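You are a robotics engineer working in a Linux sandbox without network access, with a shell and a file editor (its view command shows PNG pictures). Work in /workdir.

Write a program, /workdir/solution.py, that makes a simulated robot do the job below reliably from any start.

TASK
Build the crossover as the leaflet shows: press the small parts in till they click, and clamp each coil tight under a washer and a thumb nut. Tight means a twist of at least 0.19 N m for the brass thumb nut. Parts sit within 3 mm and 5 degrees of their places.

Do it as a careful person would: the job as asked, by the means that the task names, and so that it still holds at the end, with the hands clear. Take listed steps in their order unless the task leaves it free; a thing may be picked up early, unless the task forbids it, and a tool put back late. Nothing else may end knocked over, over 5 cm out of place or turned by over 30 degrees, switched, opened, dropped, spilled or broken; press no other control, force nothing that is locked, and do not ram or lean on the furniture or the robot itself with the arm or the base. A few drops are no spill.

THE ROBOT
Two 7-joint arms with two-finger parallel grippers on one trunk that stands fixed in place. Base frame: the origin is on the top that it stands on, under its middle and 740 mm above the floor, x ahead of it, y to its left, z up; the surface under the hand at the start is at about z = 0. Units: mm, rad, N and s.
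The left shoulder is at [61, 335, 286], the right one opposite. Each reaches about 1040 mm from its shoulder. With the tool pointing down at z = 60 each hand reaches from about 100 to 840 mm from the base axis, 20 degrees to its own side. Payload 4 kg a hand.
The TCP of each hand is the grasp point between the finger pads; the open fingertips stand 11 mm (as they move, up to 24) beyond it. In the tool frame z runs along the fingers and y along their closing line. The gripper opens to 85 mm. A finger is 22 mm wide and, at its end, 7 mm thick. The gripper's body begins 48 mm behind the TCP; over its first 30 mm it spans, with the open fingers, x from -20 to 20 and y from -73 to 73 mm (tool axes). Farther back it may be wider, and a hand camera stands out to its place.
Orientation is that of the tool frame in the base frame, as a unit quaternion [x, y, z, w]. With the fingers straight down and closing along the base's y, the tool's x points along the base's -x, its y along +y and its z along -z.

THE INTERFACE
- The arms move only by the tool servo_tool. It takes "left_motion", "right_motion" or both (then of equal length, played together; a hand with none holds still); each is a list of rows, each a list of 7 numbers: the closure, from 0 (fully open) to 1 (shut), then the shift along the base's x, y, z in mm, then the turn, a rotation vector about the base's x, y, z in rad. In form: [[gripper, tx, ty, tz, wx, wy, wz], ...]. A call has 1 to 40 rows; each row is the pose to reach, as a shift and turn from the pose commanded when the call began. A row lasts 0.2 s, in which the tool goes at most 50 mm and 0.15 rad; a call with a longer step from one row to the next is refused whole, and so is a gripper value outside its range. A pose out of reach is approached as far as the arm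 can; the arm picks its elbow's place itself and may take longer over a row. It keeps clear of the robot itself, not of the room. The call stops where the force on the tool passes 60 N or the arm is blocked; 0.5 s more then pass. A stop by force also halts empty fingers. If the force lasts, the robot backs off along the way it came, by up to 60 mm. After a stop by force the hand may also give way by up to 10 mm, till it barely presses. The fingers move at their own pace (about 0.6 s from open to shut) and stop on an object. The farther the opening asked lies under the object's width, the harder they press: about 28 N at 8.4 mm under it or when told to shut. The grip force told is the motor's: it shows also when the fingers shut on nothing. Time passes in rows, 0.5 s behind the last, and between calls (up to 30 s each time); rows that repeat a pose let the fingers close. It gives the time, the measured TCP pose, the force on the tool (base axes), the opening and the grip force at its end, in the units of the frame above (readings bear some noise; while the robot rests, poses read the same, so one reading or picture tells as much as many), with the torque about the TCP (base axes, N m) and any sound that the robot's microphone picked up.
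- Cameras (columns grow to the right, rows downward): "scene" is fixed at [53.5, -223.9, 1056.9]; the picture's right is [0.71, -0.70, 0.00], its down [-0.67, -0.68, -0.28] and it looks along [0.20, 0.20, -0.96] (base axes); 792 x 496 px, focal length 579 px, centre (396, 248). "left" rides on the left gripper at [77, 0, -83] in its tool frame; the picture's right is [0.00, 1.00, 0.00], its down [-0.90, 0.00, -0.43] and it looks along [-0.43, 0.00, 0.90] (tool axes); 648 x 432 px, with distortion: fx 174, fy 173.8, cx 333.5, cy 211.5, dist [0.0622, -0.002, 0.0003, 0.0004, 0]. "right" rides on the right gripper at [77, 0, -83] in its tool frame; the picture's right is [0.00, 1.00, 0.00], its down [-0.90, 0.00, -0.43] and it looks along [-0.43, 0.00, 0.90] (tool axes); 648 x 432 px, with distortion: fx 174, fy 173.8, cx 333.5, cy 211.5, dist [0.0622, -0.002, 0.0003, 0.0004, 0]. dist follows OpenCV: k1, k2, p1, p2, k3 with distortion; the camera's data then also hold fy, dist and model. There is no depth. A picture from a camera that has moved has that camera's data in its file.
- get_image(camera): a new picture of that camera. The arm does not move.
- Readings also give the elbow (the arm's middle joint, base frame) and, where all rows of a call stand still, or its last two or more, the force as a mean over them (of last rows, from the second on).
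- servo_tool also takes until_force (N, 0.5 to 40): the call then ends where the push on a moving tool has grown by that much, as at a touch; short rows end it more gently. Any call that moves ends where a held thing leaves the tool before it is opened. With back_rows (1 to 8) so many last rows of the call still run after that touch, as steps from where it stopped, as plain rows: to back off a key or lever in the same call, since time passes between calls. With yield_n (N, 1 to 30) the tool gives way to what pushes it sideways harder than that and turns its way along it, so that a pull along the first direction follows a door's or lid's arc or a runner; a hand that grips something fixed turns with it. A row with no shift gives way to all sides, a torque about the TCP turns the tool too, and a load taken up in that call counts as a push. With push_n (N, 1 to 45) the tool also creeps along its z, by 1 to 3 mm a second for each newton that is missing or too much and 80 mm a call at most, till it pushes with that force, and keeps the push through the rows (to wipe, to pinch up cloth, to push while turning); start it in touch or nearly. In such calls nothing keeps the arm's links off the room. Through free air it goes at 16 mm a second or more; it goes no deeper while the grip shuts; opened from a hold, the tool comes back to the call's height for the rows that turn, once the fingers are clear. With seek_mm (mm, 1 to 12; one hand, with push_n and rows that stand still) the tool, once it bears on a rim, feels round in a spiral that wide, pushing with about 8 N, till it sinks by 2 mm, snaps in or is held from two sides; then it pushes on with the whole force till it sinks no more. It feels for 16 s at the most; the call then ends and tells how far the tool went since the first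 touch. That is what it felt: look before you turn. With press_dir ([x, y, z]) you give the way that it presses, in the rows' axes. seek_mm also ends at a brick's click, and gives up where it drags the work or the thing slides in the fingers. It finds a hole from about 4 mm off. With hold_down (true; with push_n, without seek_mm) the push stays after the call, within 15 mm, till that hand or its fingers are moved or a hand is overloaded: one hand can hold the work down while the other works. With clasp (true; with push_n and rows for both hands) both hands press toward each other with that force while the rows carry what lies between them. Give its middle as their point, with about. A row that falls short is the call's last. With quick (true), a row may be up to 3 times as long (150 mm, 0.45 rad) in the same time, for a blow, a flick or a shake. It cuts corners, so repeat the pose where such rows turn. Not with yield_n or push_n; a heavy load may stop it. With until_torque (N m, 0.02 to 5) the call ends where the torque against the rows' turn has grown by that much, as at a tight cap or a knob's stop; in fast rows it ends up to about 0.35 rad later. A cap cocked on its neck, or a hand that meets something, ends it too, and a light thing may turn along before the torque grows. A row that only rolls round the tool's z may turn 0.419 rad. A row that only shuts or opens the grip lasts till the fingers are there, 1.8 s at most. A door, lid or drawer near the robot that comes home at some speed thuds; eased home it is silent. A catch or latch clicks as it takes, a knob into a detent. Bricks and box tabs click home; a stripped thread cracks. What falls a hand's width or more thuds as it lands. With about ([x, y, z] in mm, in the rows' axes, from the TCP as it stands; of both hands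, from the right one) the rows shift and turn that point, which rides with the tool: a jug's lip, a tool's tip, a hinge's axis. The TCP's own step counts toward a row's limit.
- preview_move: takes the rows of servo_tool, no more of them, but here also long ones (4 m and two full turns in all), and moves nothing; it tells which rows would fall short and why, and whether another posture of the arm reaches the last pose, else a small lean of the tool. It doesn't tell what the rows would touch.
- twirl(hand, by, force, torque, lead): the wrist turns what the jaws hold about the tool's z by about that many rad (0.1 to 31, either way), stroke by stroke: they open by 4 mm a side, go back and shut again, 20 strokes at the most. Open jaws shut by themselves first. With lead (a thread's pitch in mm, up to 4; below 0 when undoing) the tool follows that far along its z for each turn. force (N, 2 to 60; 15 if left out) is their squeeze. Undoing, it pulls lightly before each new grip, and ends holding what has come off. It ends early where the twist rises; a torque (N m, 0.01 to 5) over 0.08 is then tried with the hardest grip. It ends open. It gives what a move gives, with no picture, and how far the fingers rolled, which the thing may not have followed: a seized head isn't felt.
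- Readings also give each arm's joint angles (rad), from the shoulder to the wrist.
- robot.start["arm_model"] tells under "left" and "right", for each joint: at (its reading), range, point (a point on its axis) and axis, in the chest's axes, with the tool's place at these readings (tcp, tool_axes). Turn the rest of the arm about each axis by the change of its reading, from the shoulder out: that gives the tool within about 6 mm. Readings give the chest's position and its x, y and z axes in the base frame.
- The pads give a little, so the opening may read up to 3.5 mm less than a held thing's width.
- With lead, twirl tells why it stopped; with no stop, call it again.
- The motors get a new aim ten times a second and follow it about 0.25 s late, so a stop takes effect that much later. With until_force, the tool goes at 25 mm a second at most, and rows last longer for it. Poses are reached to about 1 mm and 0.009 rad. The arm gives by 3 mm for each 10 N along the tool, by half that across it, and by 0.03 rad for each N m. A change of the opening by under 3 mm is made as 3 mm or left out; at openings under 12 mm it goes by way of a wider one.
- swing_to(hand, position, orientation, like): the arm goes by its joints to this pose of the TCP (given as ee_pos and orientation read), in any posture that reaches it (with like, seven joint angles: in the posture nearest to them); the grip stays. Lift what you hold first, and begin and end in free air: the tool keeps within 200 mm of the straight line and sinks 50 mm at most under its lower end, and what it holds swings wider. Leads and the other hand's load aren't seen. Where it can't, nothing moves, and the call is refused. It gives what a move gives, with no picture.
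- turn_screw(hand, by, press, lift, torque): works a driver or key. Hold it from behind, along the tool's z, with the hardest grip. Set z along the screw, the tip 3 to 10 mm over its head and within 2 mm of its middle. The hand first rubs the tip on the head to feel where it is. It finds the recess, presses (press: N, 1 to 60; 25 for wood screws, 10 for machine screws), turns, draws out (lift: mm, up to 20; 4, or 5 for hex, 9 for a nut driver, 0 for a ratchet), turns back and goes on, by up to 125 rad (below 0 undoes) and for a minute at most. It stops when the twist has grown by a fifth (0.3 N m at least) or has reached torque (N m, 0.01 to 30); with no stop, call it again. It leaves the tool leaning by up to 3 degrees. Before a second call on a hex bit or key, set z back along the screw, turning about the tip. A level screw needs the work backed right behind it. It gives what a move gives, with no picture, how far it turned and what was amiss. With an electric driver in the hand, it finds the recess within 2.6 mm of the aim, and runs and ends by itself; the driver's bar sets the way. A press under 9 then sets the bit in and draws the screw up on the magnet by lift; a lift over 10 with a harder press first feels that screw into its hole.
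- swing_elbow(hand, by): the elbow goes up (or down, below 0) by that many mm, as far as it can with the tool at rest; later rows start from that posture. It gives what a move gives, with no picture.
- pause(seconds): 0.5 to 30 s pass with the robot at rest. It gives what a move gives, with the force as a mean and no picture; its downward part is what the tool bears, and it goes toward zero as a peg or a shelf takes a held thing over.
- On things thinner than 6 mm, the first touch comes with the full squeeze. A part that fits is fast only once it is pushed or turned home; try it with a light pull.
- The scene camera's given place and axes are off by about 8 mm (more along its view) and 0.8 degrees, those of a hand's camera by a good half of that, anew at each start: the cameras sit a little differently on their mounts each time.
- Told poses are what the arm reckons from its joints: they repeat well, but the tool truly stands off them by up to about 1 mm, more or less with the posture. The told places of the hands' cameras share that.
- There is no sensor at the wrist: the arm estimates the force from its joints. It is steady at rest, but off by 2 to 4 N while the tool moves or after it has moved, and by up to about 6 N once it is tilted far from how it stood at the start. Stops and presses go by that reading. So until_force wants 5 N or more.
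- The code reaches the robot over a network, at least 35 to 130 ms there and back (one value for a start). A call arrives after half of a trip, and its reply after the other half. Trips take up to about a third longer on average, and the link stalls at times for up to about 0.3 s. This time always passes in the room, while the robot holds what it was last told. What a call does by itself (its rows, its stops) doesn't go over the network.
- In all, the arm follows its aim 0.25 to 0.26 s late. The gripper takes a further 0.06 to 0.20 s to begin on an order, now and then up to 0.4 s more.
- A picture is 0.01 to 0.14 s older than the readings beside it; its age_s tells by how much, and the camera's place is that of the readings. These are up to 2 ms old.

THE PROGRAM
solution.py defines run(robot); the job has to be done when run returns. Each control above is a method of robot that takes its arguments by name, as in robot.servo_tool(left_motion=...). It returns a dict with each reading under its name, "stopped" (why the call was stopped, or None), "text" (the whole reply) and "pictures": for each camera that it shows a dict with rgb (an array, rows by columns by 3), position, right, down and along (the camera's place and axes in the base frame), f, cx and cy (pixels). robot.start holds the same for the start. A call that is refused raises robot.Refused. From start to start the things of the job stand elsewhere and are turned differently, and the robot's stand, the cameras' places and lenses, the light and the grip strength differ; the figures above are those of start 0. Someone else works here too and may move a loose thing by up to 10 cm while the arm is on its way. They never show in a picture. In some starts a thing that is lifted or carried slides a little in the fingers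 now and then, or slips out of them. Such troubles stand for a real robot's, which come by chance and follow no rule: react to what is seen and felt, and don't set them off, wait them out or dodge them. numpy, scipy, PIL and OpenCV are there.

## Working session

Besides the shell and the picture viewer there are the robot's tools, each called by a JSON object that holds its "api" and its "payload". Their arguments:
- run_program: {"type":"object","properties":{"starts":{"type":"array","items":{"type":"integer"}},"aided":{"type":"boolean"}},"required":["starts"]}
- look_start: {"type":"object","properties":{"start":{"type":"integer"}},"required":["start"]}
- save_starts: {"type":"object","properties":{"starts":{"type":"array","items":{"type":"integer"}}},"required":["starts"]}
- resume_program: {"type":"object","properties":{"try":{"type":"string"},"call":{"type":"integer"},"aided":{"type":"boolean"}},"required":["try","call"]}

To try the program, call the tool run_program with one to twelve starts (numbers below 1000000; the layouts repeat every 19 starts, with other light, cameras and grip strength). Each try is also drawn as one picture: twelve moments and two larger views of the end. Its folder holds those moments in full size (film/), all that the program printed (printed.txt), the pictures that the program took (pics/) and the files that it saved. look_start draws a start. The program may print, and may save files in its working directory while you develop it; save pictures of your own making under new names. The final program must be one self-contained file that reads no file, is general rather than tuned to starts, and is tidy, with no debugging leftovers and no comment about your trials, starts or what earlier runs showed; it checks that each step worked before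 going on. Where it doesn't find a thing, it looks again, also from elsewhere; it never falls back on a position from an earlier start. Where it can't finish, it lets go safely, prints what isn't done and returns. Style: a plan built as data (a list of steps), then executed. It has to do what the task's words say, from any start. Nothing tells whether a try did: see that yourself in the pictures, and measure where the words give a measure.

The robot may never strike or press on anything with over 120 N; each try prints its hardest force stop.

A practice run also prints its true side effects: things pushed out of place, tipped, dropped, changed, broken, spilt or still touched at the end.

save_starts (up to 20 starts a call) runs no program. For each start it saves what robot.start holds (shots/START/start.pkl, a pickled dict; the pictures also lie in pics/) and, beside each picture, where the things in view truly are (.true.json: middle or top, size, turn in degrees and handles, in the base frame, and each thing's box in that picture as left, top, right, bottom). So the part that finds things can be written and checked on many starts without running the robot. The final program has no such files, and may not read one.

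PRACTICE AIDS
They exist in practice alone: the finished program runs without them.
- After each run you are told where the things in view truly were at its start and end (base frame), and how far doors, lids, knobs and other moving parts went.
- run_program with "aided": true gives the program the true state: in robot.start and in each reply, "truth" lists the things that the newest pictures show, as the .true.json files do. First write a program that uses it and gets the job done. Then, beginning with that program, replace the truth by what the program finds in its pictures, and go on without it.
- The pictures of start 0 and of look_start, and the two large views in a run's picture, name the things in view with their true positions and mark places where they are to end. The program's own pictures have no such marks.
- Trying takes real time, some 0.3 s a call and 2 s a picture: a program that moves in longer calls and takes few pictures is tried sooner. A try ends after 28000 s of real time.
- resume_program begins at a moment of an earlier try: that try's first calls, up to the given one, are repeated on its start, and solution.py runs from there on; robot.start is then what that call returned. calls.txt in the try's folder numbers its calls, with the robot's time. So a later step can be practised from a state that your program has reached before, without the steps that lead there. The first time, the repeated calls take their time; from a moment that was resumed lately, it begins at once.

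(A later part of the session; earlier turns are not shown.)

View /workdir/runs/049_start148/film.png

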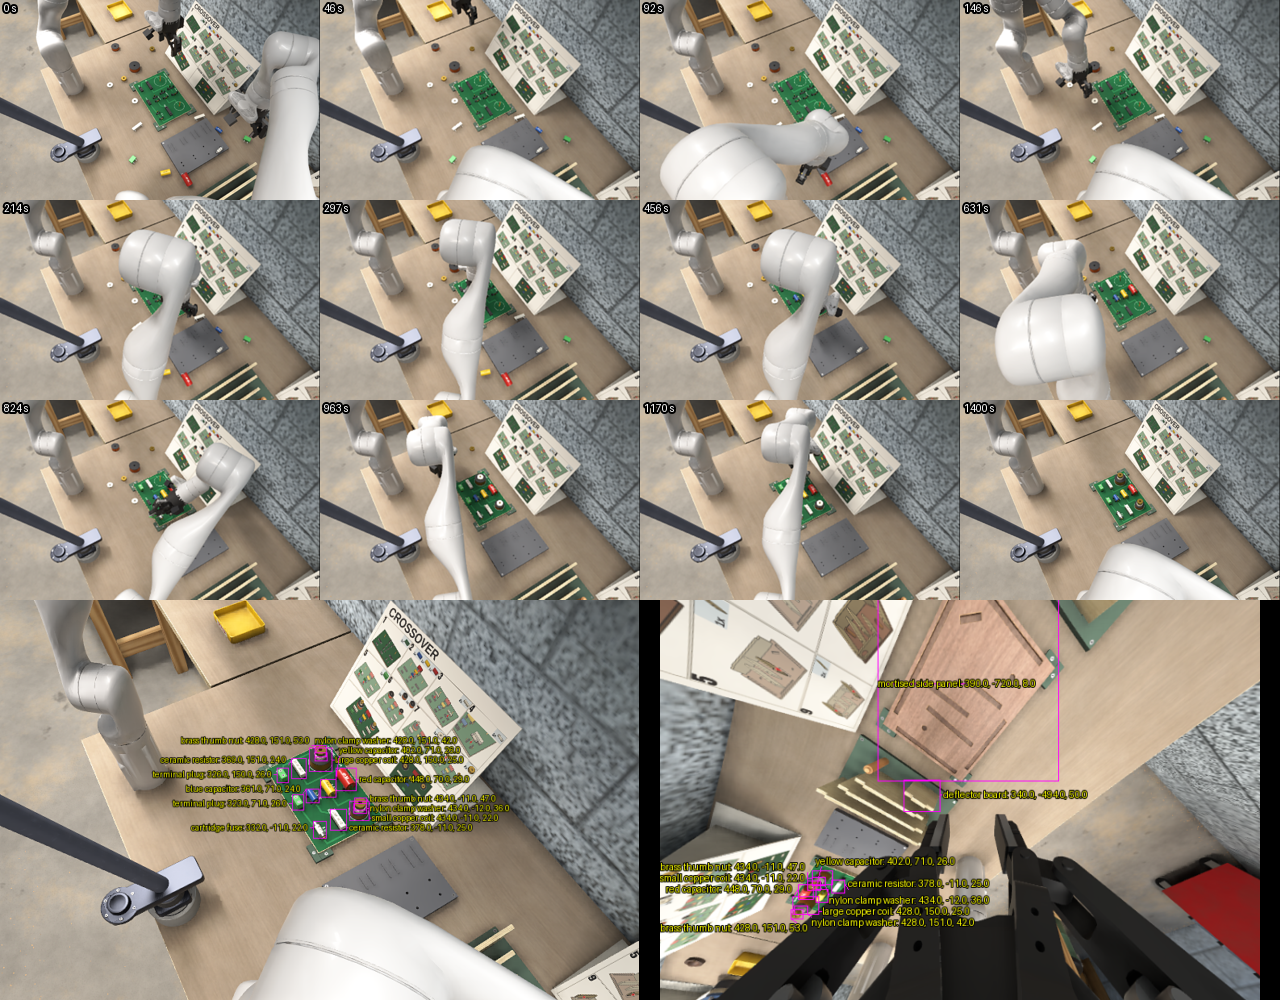

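```bash
cd /workdir && sed -n 1690,2148p solution.py
```

```text
        parts = sorted(self.world.loose(step.kind),
                       key=lambda part: np.linalg.norm(part.middle - apply(self.world.board, step.seat)))
        ways = [lambda part: not part.awkward and self.direct_move(step, part, part, 1.5),
                lambda part: self.resting_move(step, part),
                lambda part: not part.awkward and self.direct_move(step, part, part, -5),
                lambda part: self.clearing_move(part, 1.2),
                lambda part: self.drags < MOST_DRAGS and self.dragging_move(part),
                lambda part: self.clearing_move(part, -2)]
        for way, part in sorted(itertools.product(ways, parts), key=lambda pair: not pair[1].awkward):
            move = way(part)
            if move:
                return move
        return None
# ---------------------------------------------------------------- building

CLEAR, HIGH = 105, 335  # heights of a hand: over the work, and over everything on the bench
BERTHS = [(0.9, HIGH), (0.5, HIGH), (0.1, 520), (-0.2, 520)]  # where an idle hand waits: outward angle and height
UNSEEN_BENCH = box_solid(-2000, 2000, -2000, 2000, 280)
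ATTEMPTS, TROUBLES, TWIRLS = 18, 8, 7  # the most for one step
# Calibration poses over the board, and the places that each hand surveys: for the left hand, in the board's frame.
BOARD_VIEWS = [(0, 35, 105, 0, 0), (0, 10, 95, 0, 0.35), (-15, 0, 100, 0.8, -0.3), (0, 0, 130, 1.2, 0),
               (20, 0, 100, 1.57, 0), (0, -25, 100, 2.6, -0.1)]
SURVEY_POINTS = [(-60, -230), (-260, -200), (-280, -10), (-290, 170), (-100, 50)]
BOARD_POINTS = [(0, -60), (-90, -60), (-90, 50), (0, 50)]
OUTER_POINTS = [(-110, -400), (-330, -380), (-450, -180), (-460, 50), (-440, 240)]
SEARCH_ROUNDS = [(195, 0, BOARD_POINTS), (220, 0.8, SURVEY_POINTS), (260, 0, OUTER_POINTS), (300, -0.8, SURVEY_POINTS)]

# How each shape is felt into its fitting: the shifts to try along the hand's x and y, the pushes at each, and how far
# over its seat they aim.
Feel = namedtuple("Feel", "shifts forces aim")
FEELS = {"tube": Feel([(0, 0), (1.4, 0), (-1.4, 0), (0, 1.3), (0, -1.3)], (10, 10), 2),
         "block": Feel([(0, 0), (0, -1.5), (0, 1.5), (1.5, 0), (-1.5, 0), *itertools.product((1.3, -1.3), repeat=2)],
                       (10, 20), -8),
         "disc": Feel([(0, 0), (2, 0), (-2, 0), (0, 2), (0, -2)], (10, 10), -1)}
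WIDE_SHIFTS = [(2.8, 0), (-2.8, 0)]  # only after a fresh grip: a part that has slid would go down beside its fitting


class Builder:
    def __init__(self, robot):
        self.rig = Rig(robot)
        self.world = self.planner = None

    # ---- getting about

    def space(self, hand, opening):
        solids = self.world.solids(hand.part) if self.world else ROBOT_SOLIDS + [UNSEEN_BENCH]
        obstacles = Obstacles(solids + [BENCH_TOP], hand.other.chain.balls(hand.other.angles))
        return Space(hand, obstacles, opening, hand.part and hand.part.kind, hand.held)

    def travel(self, hand, goals, margin=10):
        """Goes to the first of these poses to which there is a free way; tells whether there was one."""
        space = self.space(hand, hand.opening)
        for goal in goals:
            route = space.gap(goal) > margin and space.route(hand.pose, hand.angles, goal)
            if route:
                with contextlib.suppress(Shortfall):
                    hand.drive(route)
                    return True
        return False

    def choose_berth(self, hand):
        space = Space(hand, Obstacles(self.world.solids()), FULL_OPENING)
        berths = [hand.chain.upright([-angle, 0, 0, 0, 0, 0, 0], radius, height)
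                  for (angle, height), radius in itertools.product(BERTHS, (400, 330, 270))]
        hand.berth = max(berths, key=lambda berth: min(space.posture_gap(berth), 30))

    def park(self, hand):
        if not hand.parked:
            goal = tool_pose(hand.chain.forward(hand.berth)[0])
            route = self.space(hand, hand.opening).route(
                hand.pose, hand.angles, goal, endings=[(goal, hand.berth, hand.berth)], escapes=escapes(hand.pose))
            if route is None:
                raise Trouble(f"the {hand.name} hand has no way out of the other's way")
            hand.drive(route)

    def look_over(self, hand, point, height=250, turn=0.0):
        """A picture from straight over a point; None if this hand can't get there."""
        self.park(hand.other)
        poses = []
        for up, yaw in itertools.product((0, 30, 90), (0, 0.8, -0.8, 1.6, -1.6, 2.4, -2.4, np.pi)):
            pose = np.array([0, 0, 0, hand.pose[3] + turn + yaw, -0.1, 0])
            pose[:3] = np.r_[point[:2], height + up] - apply(tool_frame(pose), CAMERA_MOUNT[:3, 3])
            poses.append(pose)
        if not self.travel(hand, poses, margin=30):
            return None
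        if hand.opening < FULL_OPENING - 5:
            hand.set_opening(FULL_OPENING)
        return hand.look()

    # ---- finding things

    def find_bench(self):
        """Looks for the board from high up; till the room is known, the hands only go straight inward."""
        for hand in self.rig.hands:
            hand.aim_opening(FULL_OPENING)
            hand.go(at_height(hand.pose, HIGH))
        views = []
        for x, y, tilt in ((330, 150, -0.1), (360, 130, -0.4), (350, 260, -0.3)):
            for hand in sorted(self.rig.hands, key=lambda hand: hand.side * hand.pose[1]):
                space = self.space(hand, hand.opening)
                for yaw in (0, 0.4, -0.4, 0.8, -0.8):
                    pose = np.array([x, y * hand.side, HIGH, yaw * hand.side, tilt, 0])
                    angles = space.follow(hand.angles, hand.pose, pose, 10)
                    if angles is not None and space.arm_gap(angles) > 10:
                        hand.go(pose)
                        break
                views.append((hand, hand.look()))
            board = find_board([view for _, view in views])
            if board is not None:
                self.world = World(board)
                self.planner = Planner(self.rig, self.world)
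                for hand in self.rig.hands:
                    self.choose_berth(hand)
                return views
        raise Trouble("the board is nowhere to be seen")

    def calibrate_hand(self, hand):
        self.park(hand.other)
        board, views = self.world.board, []
        for up in (0, 25, 50):
            for x, y, z, yaw, tilt in BOARD_VIEWS:
                pose = np.r_[apply(board, (x * hand.side, y, z + up)), heading(board[:3, 1]) + yaw * hand.side, tilt, 0]
                if self.travel(hand, [pose, raised(pose, 40)]):
                    views.append(hand.look())
            fit = calibrate(views, board) if len(views) >= 4 else None
            if fit:
                hand.mount, hand.board = fit
                return views
        raise Trouble(f"the {hand.name} camera doesn't make out the board's print")

    def survey(self, hand, height=250, turn=0.0, points=SURVEY_POINTS):
        """Pictures from over some points, or from farther out and ahead where a shoulder is in the way."""
        def look(x, y):
            return self.look_over(hand, apply(self.world.board, (x * hand.side, y, 0)), height, turn * hand.side)

        views = [look(x, y) or look(x - 60, y + 80) or look(x - 110, y + 110) for x, y in points]
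        return [view for view in views if view]

    def measure_bench(self):
        """Finds the board, calibrates both cameras on it, and finds the leaflet."""
        overviews = self.find_bench()
        views = []
        for hand in self.rig.hands:
            own = self.calibrate_hand(hand)
            hand.bench = bench_colour(own, hand.board)
            for view in own + [view for taker, view in overviews if taker is hand]:
                view.mount, view.bench = hand.mount, hand.bench
                views.append(view)
        self.world = self.planner.world = World(self.rig.hands[0].board)
        leaflet = find_leaflet(self.world, views)
        if leaflet is not None:
            self.world.leaflet, self.world.leaflet_half = leaflet, LEAFLET_HALF + 6

    def find_parts(self):
        left, right = self.rig.hands
        update_parts(self.world, self.survey(right) + self.survey(left))
        if self.world.missing():
            update_parts(self.world, self.survey(left, 200, 0.8) + self.survey(right, 200, 0.8))

    def look_round(self, point):
        """Close pictures of a point from above and from all sides, as far as one hand can take them."""
        best = []
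        for hand in self.planner.hands_for(point):
            if len(best) < 3:
                views = [self.look_over(hand, point + shift, 195) for shift in (0, *ring(70, 0, 4))]
                best = max(best, [view for view in views if view], key=len)
        return best

    def searches(self, points):
        """Sets of pictures: round these points, and then ever farther over the bench."""
        for point in points:
            yield self.look_round(point)
        for search_round in SEARCH_ROUNDS:
            for hand in self.rig.hands:
                yield self.survey(hand, *search_round)

    def inspections(self, kind, points):
        """Sightings from close by of whatever may be a missing part of this kind."""
        visited = []
        for views in filter(None, self.searches(points)):
            update_parts(self.world, views, skip=kind.colour)
            for point in leads(self.world, views, kind):
                if all(np.linalg.norm((point - other)[:2]) > 15 for other in visited):
                    visited.append(point)
                    near = len(views) > 2 and np.linalg.norm((point - views[0].eye)[:2]) < 25
                    yield fit_fallen(self.world, views if near else self.look_round(point) or views, kind, point)

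    def search(self, kind):
        """Makes sure of where the parts of a kind are. Weak sightings only count once all has been searched."""
        lost, weak = [part for part in self.world.loose(kind) if part.doubted], []
        self.world.parts = [part for part in self.world.parts if part not in lost]
        for seen in self.inspections(kind, [part.middle for part in lost]) if kind in self.world.missing() else ():
            if seen.score > SURE:
                self.world.parts.append(seen.part)
            elif seen.score > LEAD:
                weak.append(seen)
            if kind not in self.world.missing():
                return
        self.world.parts += best_reading(weak, [kind] * self.world.missing()[kind])
        if not self.world.loose(kind):
            raise Trouble(f"no {kind.name} is to be seen")

    # ---- taking and laying down

    def pick(self, move):
        """Takes the part; tells False if it no longer lies as the move was planned."""
        hand, part, grasp = move.hand, move.part, move.grasp
        self.park(hand.other)
        hand.drive(move.route, grasp.opening)
        update_parts(self.world, [hand.look()])
        if part.doubted or part not in self.world.parts:
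            return False
        pose = facing_like(tool_pose(part.place @ inverse(grasp.held)), grasp.pose)
        obstacles = self.planner.obstacles(hand, part, more=())
        if (np.abs((pose - grasp.pose) / (8, 8, 3, 0.15, 0.1, 0.1)).max() > 1
                or grasp_gap(hand, obstacles, pose, grasp.width, grasp.opening) < min(0.5, grasp.gap - 0.7)):
            return False
        part.doubted = True
        hand.go(raised(pose, HOVER - 8))
        if hand.feel_to(pose) and hand.feel_to(pose) and hand.pose[2] > pose[2] + 2:
            raise Trouble(f"the fingers met something on the way down to the {part.kind.name}")
        without_pins = max(side for side in part.kind.size if side <= grasp.width)
        if not hand.grips(grasp.width, without_pins):
            hand.set_opening(grasp.opening)
            raise Trouble(f"the fingers didn't get the {part.kind.name} squarely")
        hand.part, hand.held = part, centred(inverse(hand.tool) @ part.place, grasp.held)
        hand.origin = hand.tool @ hand.held
        hand.rise()
        return True

    def drag(self, hand, part, route, shift):
        """Slides a part aside under the shut fingertips."""
        self.planner.drags += 1
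        self.park(hand.other)
        hand.drive(route, 0)
        part.doubted = True
        hand.go(raised(route.goal, 10 - HOVER))
        if hand.feel_to(raised(route.goal, -7 - HOVER), force=8, step=2.5):
            hand.servo(between([hand.pose, hand.pose + np.r_[shift, 0, 0, 0]], 3), push_n=10)
            hand.aim, part.place = hand.tool, frame(shift) @ part.place
        hand.rise()

    def carry(self, hand, goals, hover, fitting=""):
        """Brings the held part over one of the goals and tells which; None if none can be had."""
        found = self.planner.delivery(hand, hand.part, hand.held, hand.opening, hand.pose, hand.angles,
                                      goals, hover, fitting)
        if found is None:
            return None
        hand.drive(found[1])
        return found[0]

    def let_go(self, hand):
        part = hand.give_up_part()
        hand.set_opening(hand.opening + 9)
        return part

    def lay_down(self, hand, planned=None):
        """Lays the held part on the bench, or else back as it was found. Only a plain, planned move leaves no doubt."""
        part = hand.part
        places = self.planner.free_places(part, hand.pose, lying_turn(part.kind)) + [hand.origin]
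        for place in places if planned is None else [planned] + places:
            goal = self.carry(hand, resting_poses(place, part.kind, hand.held, hand.opening), HOVER)
            if goal is not None:
                hand.feel_to(raised(goal, -0.5), force=8)
                self.let_go(hand)
                plain = not part.awkward and place is planned and np.allclose(place[2, :3], lying_turn(part.kind)[2])
                part.place, part.awkward, part.doubted = place, False, not plain
                hand.rise()
                return
        raise Failure(f"there is no room to lay the {part.kind.name} down")

    # ---- the leaflet's actions; each begins with the part in the hand

    def over_seat(self, hand, step):
        """Holds the part over its seat and checks how it sits in the fingers; gives the tool's pose at the seat."""
        hover = seat_hover(step)
        goal = self.carry(hand, seat_poses(step, hand.board, hand.held), hover, step.fitting)
        if goal is None:
            raise Trouble(f"there is no way to bring the {step.kind.name} to {step.fitting}")
        seat, view = tool_frame(goal) @ hand.held, hand.look()
        hand.held = measure_carried(view, step.kind, hand.held)
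        if step.kind == NUT and carried_askew(view, NUT, hand.held):
            raise Trouble("the thumb nut isn't upright in the fingers")
        goal = tool_pose(seat @ inverse(hand.held))
        hand.go(raised(goal, hover - 3))
        return goal

    def feel_in(self, hand, step):
        """Lowers the part into its fitting, a little aside if it bears on a rim; gives the tool's pose at the seat."""
        seat, feel = self.over_seat(hand, step), FEELS[step.kind.shape]
        self.rig.clicked = False
        for shift in feel.shifts + (WIDE_SHIFTS if self.planner.failed else []):
            goal = np.r_[apply(level_frame(*seat[:3], seat[3]), (*shift, 0)), seat[3:]]
            if any(shift):
                hand.go(at_height(goal, hand.pose[2] + 2.5))
            for force in feel.forces:
                if self.rig.clicked or not hand.feel_to(raised(goal, feel.aim), force, step=2.5):
                    break
                goal[:2] = hand.pose[:2]
                if hand.pose[2] < goal[2] + feel.aim + 2.5:
                    break
            height = hand.pose[2] - goal[2]
            if self.rig.clicked or -4 < height < step.kind.entry:
                return goal
            if height < 0:
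                break
        raise Trouble(f"the {step.kind.name} doesn't find its way in")

    def fingertips_click(self, hand, top):
        """Presses on a point with the shut fingertips; tells whether the part under them clicked."""
        pose = np.r_[top + UP * fingertip(0), hand.pose[3], 0, 0]
        hand.aim_opening(0)
        hand.go(raised(pose, 24))
        hand.go(raised(pose, 11))
        for force in (24, 36):
            hand.feel_to(raised(pose, -0.5 * force - 2), force, step=1.5)
            if self.rig.clicked:
                return True
            if hand.pose[2] < pose[2] - 5:
                raise Trouble("the part has fallen off its fitting")
        hand.go(raised(pose, 24))
        return self.rig.clicked

    def press_in(self, hand, step):
        """Sets the part in its clip or socket and presses on its top till it clicks; else takes it back."""
        goal = self.feel_in(hand, step)
        grip, width = hand.pose, hand.opening
        part = self.let_go(hand)
        if self.rig.clicked:
            return
        hand.rise(step.kind.size[2] + 14)
        if self.fingertips_click(hand, apply(tool_frame(goal) @ hand.held, UP * step.kind.size[2] / 2)):
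            return
        hand.aim_opening(width + 9)
        hand.go(raised(grip, HOVER))
        hand.feel_to(grip)
        if hand.grips(width) and hand.opening > width - 1:  # a socket is only a little narrower than its part
            hand.part = part
        else:
            hand.set_opening(width + 9)
        raise Trouble(f"the {step.kind.name} doesn't click in")

    def slide_on(self, hand, step):
        self.feel_in(hand, step)
        self.let_go(hand)

    def is_tight(self, hand):
        """Twists on with the hardest grip. On a tight nut the pads ride over its facets, which spreads them."""
        if not hand.grips(NUT.size[0]):
            return False
        openings = [hand.opening]
        for _ in range(9):
            hand.servo([tool_pose(hand.aim) - (0, 0, 0, 0.06, 0, 0)] * 2)
            openings.append(hand.opening)
        hand.set_opening(NUT.size[0] + 10)
        return np.ptp(openings) > 0.45

    def screw_on(self, hand, step):
        """Sets the nut on its stud and twirls it down till it is tight."""
        lowest = self.feel_in(hand, step)[2]
        (x, y, _), z = self.let_go(hand).middle, hand.pose[2]
        for _ in range(TWIRLS):
            hand.go(np.array([x, y, max(z, lowest), hand.pose[3], 0, 0]))
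            reply = hand.call("twirl", hand=hand.name, by=31, force=15, torque=NUT_TORQUE, lead=THREAD_PITCH)
            hand.aim_opening(NUT.size[0] + 10)
            z -= THREAD_PITCH * abs(reply.get("fingers rolled", 0)) / (2 * np.pi)
            if hand.opening < NUT.size[0] - 4:
                raise Trouble("the thumb nut has come off its stud")
            if reply["stopped"] and z < lowest + 3 and self.is_tight(hand):
                return
        raise Failure("the thumb nut doesn't come tight")

    # ---- a whole step

    def choose_move(self, step):
        self.search(step.kind)
        move = self.planner.choose(step)
        if move is None:
            for part in self.world.loose(step.kind):
                part.doubted = True
            for hand in self.rig.hands:
                self.park(hand)
            raise Trouble(f"there is no safe way to take the {step.kind.name}")
        return move

    def make_move(self, step, move):
        """One pick and place: to the step's seat, or to a place from where the part is better to take."""
        hand, part = move.hand, move.part
        if not self.pick(move):
            return
        if move.rest is not None:
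            self.lay_down(hand, move.rest)
            return
        getattr(self, step.action)(hand, step)
        part.place, part.fitting, part.doubted = hand.board @ frame(step.seat), step.fitting, False

    def free_hands(self):
        """Lifts the hands off the work and lays down what they still hold."""
        for hand in self.rig.hands:
            if hand.pose[2] < CLEAR - 10:
                hand.rise(CLEAR - hand.pose[2])
            if hand.part:
                self.lay_down(hand)

    def do(self, step):
        troubles, self.planner.failed, self.planner.drags = 0, [], 0
        for hand in self.rig.hands:
            hand.barred = []
        for _ in range(ATTEMPTS):
            move = None
            try:
                self.free_hands()
                move = self.choose_move(step)
                if isinstance(move, Drag):
                    self.drag(*move)
                else:
                    self.make_move(step, move)
            except Trouble as trouble:
                print(f"{step.fitting}: {trouble}")
                troubles += 1
                self.planner.failed += [move] if isinstance(move, Move) else []
            if any((part.kind, part.fitting) == (step.kind, step.fitting) for part in self.world.parts):
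                return
            if troubles == TROUBLES:
                break
        raise Failure(f"the {step.kind.name} could not be fitted")

    def stand_clear(self):
        """Puts down whatever is still held and takes both hands away."""
        for action in (self.free_hands, self.put_down_here, *[functools.partial(self.park, h) for h in self.rig.hands]):
            try:
                action()
            except Failure as failure:
                print(failure)

    def put_down_here(self):
        for hand in self.rig.hands:
            if hand.part:
                hand.feel_to(at_height(hand.pose, 0), force=8)
                self.let_go(hand)
                hand.rise()


def run(robot):
    builder, todo = Builder(robot), list(PLAN)
    try:
        builder.measure_bench()
        builder.find_parts()
        while todo:
            builder.do(todo[0])
            todo.pop(0)
    except Failure as failure:
        print(f"Stopped: {failure}")
    if builder.world:
        builder.stand_clear()
    for step in todo:
        print(f"Not done: {step.kind.name} at {step.fitting}")
    if not todo:
        print("The crossover is built.")
```

View /workdir/runs/049_start150/film.png

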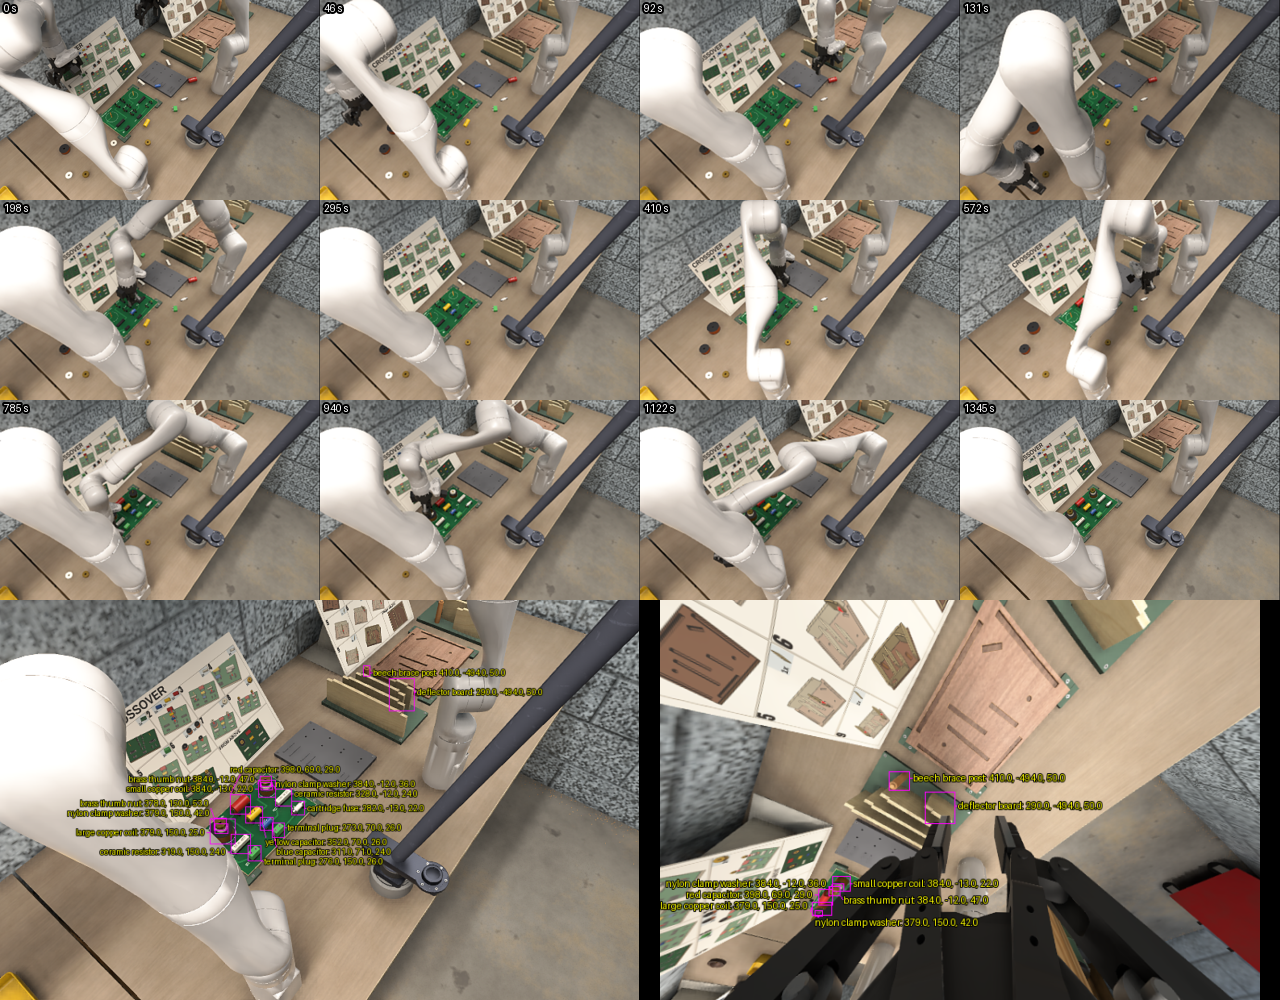

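View /workdir/runs/049_start158/film.png

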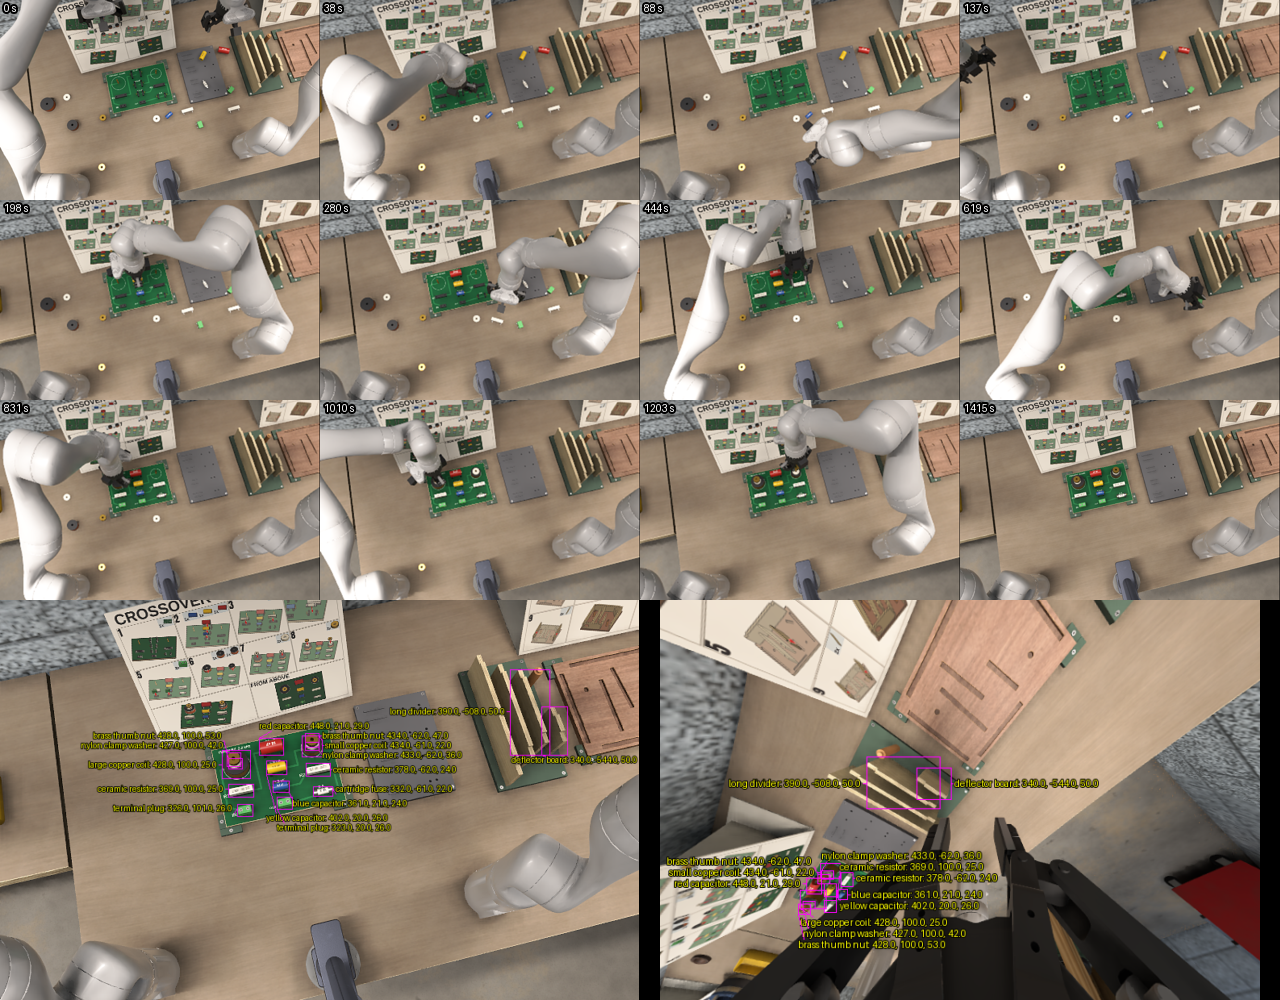

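View /workdir/runs/049_start159/film.png

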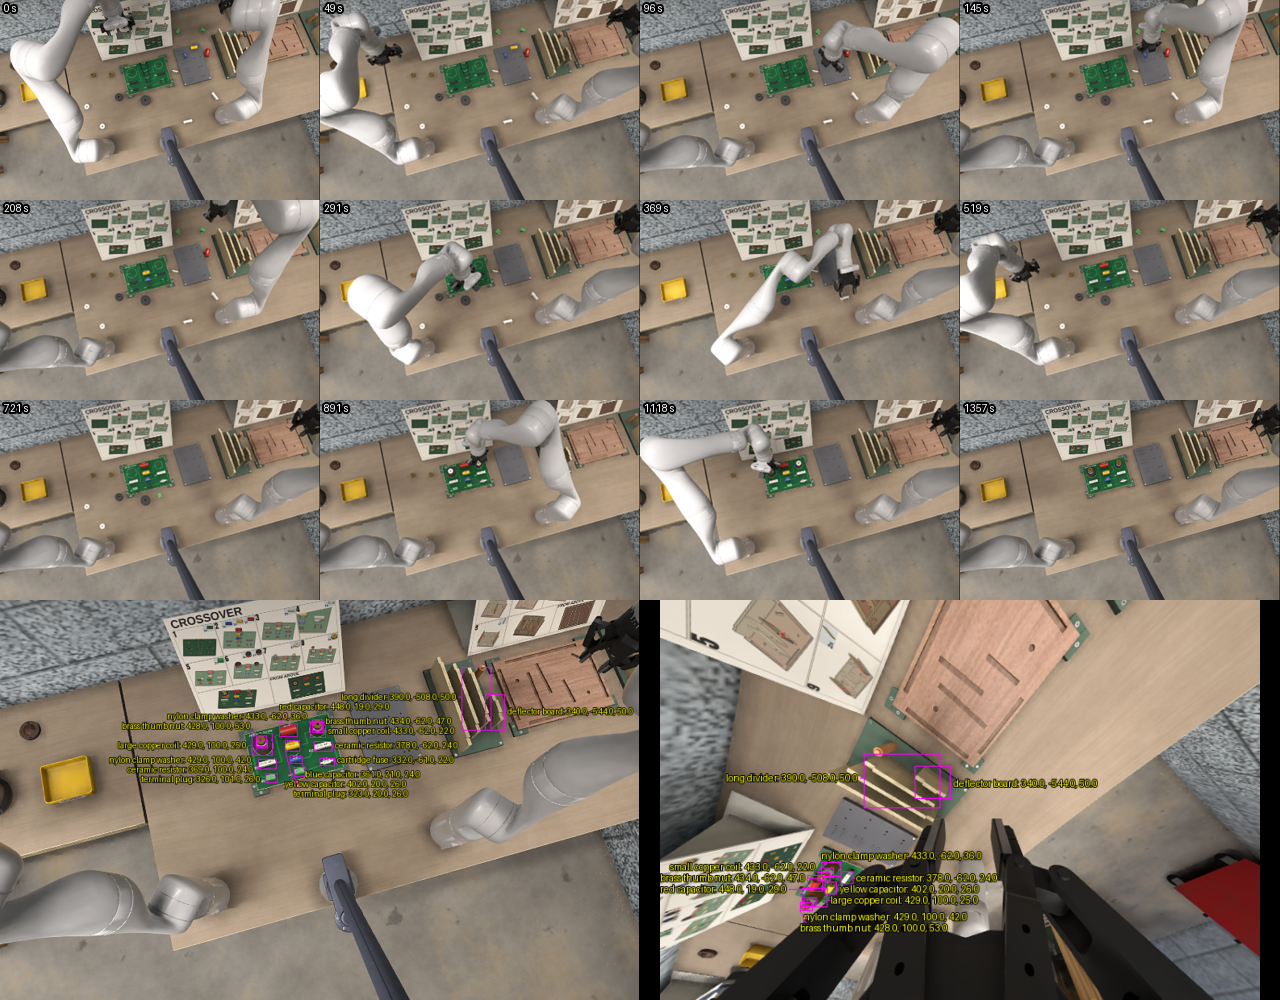

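```bash
cd /workdir && grep -n "NUT_TORQUE" solution.py; sed -n 500,530p runs/049_start148/calls.txt; ls runs | sed 's/_start.*//' | uniq -c | tail -30; grep -l -i "twist" runs/*/printed.txt | tail -20
```

```text
38:NUT_TORQUE = 0.3
2053:            reply = hand.call("twirl", hand=hand.name, by=31, force=15, torque=NUT_TORQUE, lead=THREAD_PITCH)
500 969.9 s get_image
501 970.8 s servo_tool
502 972.9 s servo_tool
503 974.3 s servo_tool
504 975.4 s servo_tool
505 976.2 s servo_tool
506 1038.7 s twirl
507 1040.0 s servo_tool
508 1111.4 s twirl
509 1112.6 s servo_tool
510 1161.9 s twirl
511 1162.9 s servo_tool
512 1163.9 s servo_tool
513 1164.8 s servo_tool
514 1165.8 s servo_tool
515 1166.8 s servo_tool
516 1168.5 s servo_tool
517 1169.4 s servo_tool
518 1170.4 s servo_tool
519 1171.3 s servo_tool
520 1172.3 s servo_tool
521 1174.0 s servo_tool
522 1175.2 s servo_tool
523 1178.8 s swing_to
524 1181.9 s swing_to
525 1183.2 s servo_tool
526 1186.0 s swing_to
527 1187.0 s servo_tool
528 1187.0 s get_image
529 1188.5 s servo_tool
530 1190.4 s servo_tool
      1 019
      1 020
      1 021
      6 022
     12 023
     12 024
     12 025
      1 026
      1 027
      1 028
      1 029
     10 030
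     12 031
      6 032
      6 033
     12 034
      1 035
      1 036
     12 037
      1 038
      1 039
      2 040
     12 041
      1 042
      1 043
     12 044
     12 045
      1 047
      1 048
     12 049
runs/011_start0/printed.txt
runs/012_start0/printed.txt
runs/021_start1/printed.txt
```

```bash
cd /workdir && for f in runs/011_start0 runs/012_start0 runs/021_start1; do echo "== $f"; grep -i "twist\|torque" $f/printed.txt | cut -c1-420 | head -24; done; echo; grep -i -h "twirl" runs/044_start13[0-5]/printed.txt | cut -c1-400 | head -30; cat xlog.py | head -60
```

```text
== runs/011_start0
{'stopped': None, 'time': 9.8, 'left_ee_pos': [207.6, 43.1, 28.0], 'left_orientation': [0.004, 1.0, -0.001, 0.0], 'left_contact_force': [-1.0, 2.4, 2.2], 'left_mean force': [-0.75, 2.74, 2.11], 'left_wrist_torque': [-0.29, -0.11, -0.12], 'left_grip_width': 52.9, 'left_grasp_force': 22.7}
{'stopped': None, 'time': 18.9, 'left_ee_pos': [428.9, 99.3, 39.9], 'left_orientation': [0.0, 1.0, -0.002, -0.001], 'left_contact_force': [-2.5, 2.2, 6.1], 'left_wrist_torque': [-0.28, -0.29, -0.09], 'left_grip_width': 52.9, 'left_grasp_force': 22.7}
{'stopped': None, 'time': 28.1, 'left_ee_pos': [429.5, 190.5, 25.5], 'left_orientation': [-0.293, 0.956, -0.003, 0.002], 'left_contact_force': [-0.4, 1.5, 0.6], 'left_mean force': [-0.72, 1.45, 0.97], 'left_wrist_torque': [-0.22, -0.2, 0.0], 'left_grip_width': 28.1, 'left_grasp_force': 25.9}
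{'stopped': None, 'time': 35.0, 'left_ee_pos': [428.9, 99.3, 63.5], 'left_orientation': [-0.002, 1.0, 0.001, -0.001], 'left_contact_force': [-2.0, 2.1, 7.8], 'left_wrist_torque': [-0.07, -0.22, -0.06], 'left_grip_width': 28.1, 'left_grasp_force': 26.3}
{'stopped': None, 'time': 44.0, 'left_ee_pos': [485.9, 182.2, 31.5], 'left_orientation': [0.001, 1.0, 0.0, 0.001], 'left_contact_force': [-1.9, 0.1, 10.7], 'left_mean force': [-1.74, 0.01, 9.56], 'left_wrist_torque': [-0.07, 0.1, -0.12], 'left_grip_width': 25.3, 'left_grasp_force': 22.4}
{'stopped': "stopped in row 4 (left hand): the force on the tool changed by as much as was asked; the commanded pose now lies on the row's line, as far along as the tool got", 'time': 49.2, 'left_ee_pos': [428.2, 99.6, 83.7], 'left_orientation': [0.0, 1.0, 0.0, -0.001], 'left_contact_force': [0.2, 1.2, 2.6], 'left_wrist_torque': [-0.13, 0.14, -0.04], 'left_grip_width': 25.3, 'left_grasp_force': 22.8, 'stopped in row 
left_wrist_torque: [-0.13, 0.14, -0.04]
right_wrist_torque: [0.04, -0.09, 0.03]
{'stopped': None, 'time': 108.9, 'left_ee_pos': [428.4, 99.5, 81.7], 'left_orientation': [0.577, 0.817, 0.006, 0.0], 'left_contact_force': [-1.6, 1.4, 1.7], 'left_mean force': [-1.54, 1.41, 1.7], 'left_wrist_torque': [-0.24, -0.31, -0.14], 'left_grip_width': 38.4, 'left_grasp_force': 0.0, 'fingers rolled': 13.788, 'strokes': 5}
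{'stopped': None, 'time': 180.7, 'left_ee_pos': [428.8, 99.4, 79.8], 'left_orientation': [0.581, 0.814, 0.006, 0.001], 'left_contact_force': [0.7, 1.7, 1.7], 'left_mean force': [0.53, 1.5, 1.72], 'left_wrist_torque': [-0.29, 0.05, -0.17], 'left_grip_width': 38.4, 'left_grasp_force': 0.0, 'fingers rolled': 15.708, 'strokes': 6}
{'stopped': 'the twist at the wrist rose to the torque asked for', 'time': 233.7, 'left_ee_pos': [428.0, 100.2, 79.6], 'left_orientation': [-0.094, 0.996, 0.0, 0.008], 'left_contact_force': [-1.3, 2.4, 3.5], 'left_mean force': [-1.13, 2.33, 3.42], 'left_wrist_torque': [-0.27, -0.18, -0.02], 'left_grip_width': 38.4, 'left_grasp_force': 0.1, 'fingers rolled': 8.587, 'strokes': 5}
left_wrist_torque: [-0.27, -0.18, -0.02]
right_wrist_torque: [0.0, -0.13, 0.05]
stopped: the twist at the wrist rose to the torque asked for
== runs/012_start0
 [428.0, 100.1, 79.6, 0.19, 0.02, -0.0] F [-1.3, 2.4, 3.5] T [-0.27, -0.18, -0.02] w 38.4 0.0 the twist at the wrist rose to the torque asked for None
== runs/021_start1
   twirl the twist at the wrist rose to the torque asked for 5.603 [ 0.7 -0.2  1.9]


# ---- logging of every view, for offline work
import pickle, sys, time as _time
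np.set_printoptions(suppress=True, linewidth=200, precision=2)
LOG = dict(views=[], notes=[])
_look = Hand.look
def _logged_look(self):
    reply = self.rig.robot.get_image(camera=self.name)
    v = View(reply["pictures"][self.name], self.tool[:3, 3], self.opening, self.mount, self.bench)
    v.truth = reply.get("truth"); v.index = len(LOG['views']) + 1
    d = {k: x for k, x in vars(v).items() if k != 'rgb'}
    b = BUILDER[0]
    d.update(hand=self.name, caller=sys._getframe(1).f_code.co_name, part=self.part and self.part.kind.name, held=self.held, time=self.rig.readings['time'],
             board=self.board, step=STEP[0], parts=b.world and [(p.kind.name, p.place.copy(), p.fitting) for p in b.world.parts],
             other=self.other.angles, angles=self.angles)
    LOG['views'].append(d)
    return v
Hand.look = _logged_look
BUILDER, STEP = [None], [None]
_init = Builder.__init__
def _init2(self, robot):
    _init(self, robot); BUILDER[0] = self
Builder.__init__ = _init2
_do = Builder.do
def _do2(self, step):
    STEP[0] = PLAN.index(step); print(f"-- {STEP[0]} {step.kind.name} t={self.rig.readings['time']:.0f} view {len(LOG['views'])} call {_N[0]}", file=_TR, flush=True); _do(self, step)
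Builder.do = _do2
_pick = Builder.pick
def _pick2(self, move):
    print(f"   pick {move.hand.name} at {move.part.middle.round(0)} yaw/tilt {move.grasp.pose[3:5]} w {move.grasp.width} gap {move.grasp.gap:.1f} rank {move.grasp.rank:.1f} rest {None if move.rest is None else move.rest[:2, 3].round(0)}", file=_TR, flush=True)
    return _pick(self, move)
Builder.pick = _pick2
_run = run
def run(robot):
    t0 = _time.time()
    try:
        _run(robot)
    finally:
        b = BUILDER[0]
        LOG['cal'] = {h.name: (h.mount, h.board) for h in b.rig.hands}; LOG['bench'] = {h.name: h.bench for h in b.rig.hands}
        LOG['leaflet'] = b.world and b.world.leaflet
        LOG['start'] = {k: v for k, v in robot.start.items() if k != 'pictures'}
        pickle.dump(LOG, open('log.pkl', 'wb'))
        print('real', round(_time.time() - t0), 's; sim', b.rig.readings['time'])
_TR = open('trace.txt', 'w'); _N = [0]
_call = Rig.call
def _call2(self, control, **a):
    _N[0] += 1; _t = _time.time()
    try: r = _call(self, control, **a)
    except Trouble as e:
        print(_N[0], control, 'REFUSED', e, file=_TR, flush=True); raise
    h = next(x for x in self.hands if a.get('hand') == x.name or f'{x.name}_motion' in a)
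    f = sys._getframe(1); chain = []
    while f and len(chain) < 6: chain.append(f.f_code.co_name); f = f.f_back
    rows = a.get(f'{h.name}_motion')
    print(_N[0], f"{r['time']:.1f}", f'[{_time.time() - _t:.1f}]', h.name[0], '<'.join(c for c in chain if c[0] not in '_<' and c not in ('call', 'servo')), rows and (len(rows), np.array(rows[-1])), {k: v for k, v in a.items() if k in ('until_force', 'push_n', 'seek_mm', 'until_torque')} or '',
          '->', h.pose, 'j7', round(h.angles[6], 1), 'w', h.opening, 'F', h.reading('contact_force'), 'Tz', h.reading('wrist_torque')[2], r['stopped'] or '', r.get('heard') or '',
          {k: v for k, v in r.items() if k not in KNOWN and 'mean' not in k and 'allow' not in k} or '', file=_TR, flush=True)
    return r
KNOWN = {f'{h}_{k}' for h in ('left', 'right') for k in ('ee_pos', 'orientation', 'contact_force', 'wrist_torque', 'grip_width', 'grasp_force', 'joint angles', 'elbow')} | {'time', 'stopped', 'text', 'pictures', 'truth', 'chest position', 'chest axes', 'heard'}
```

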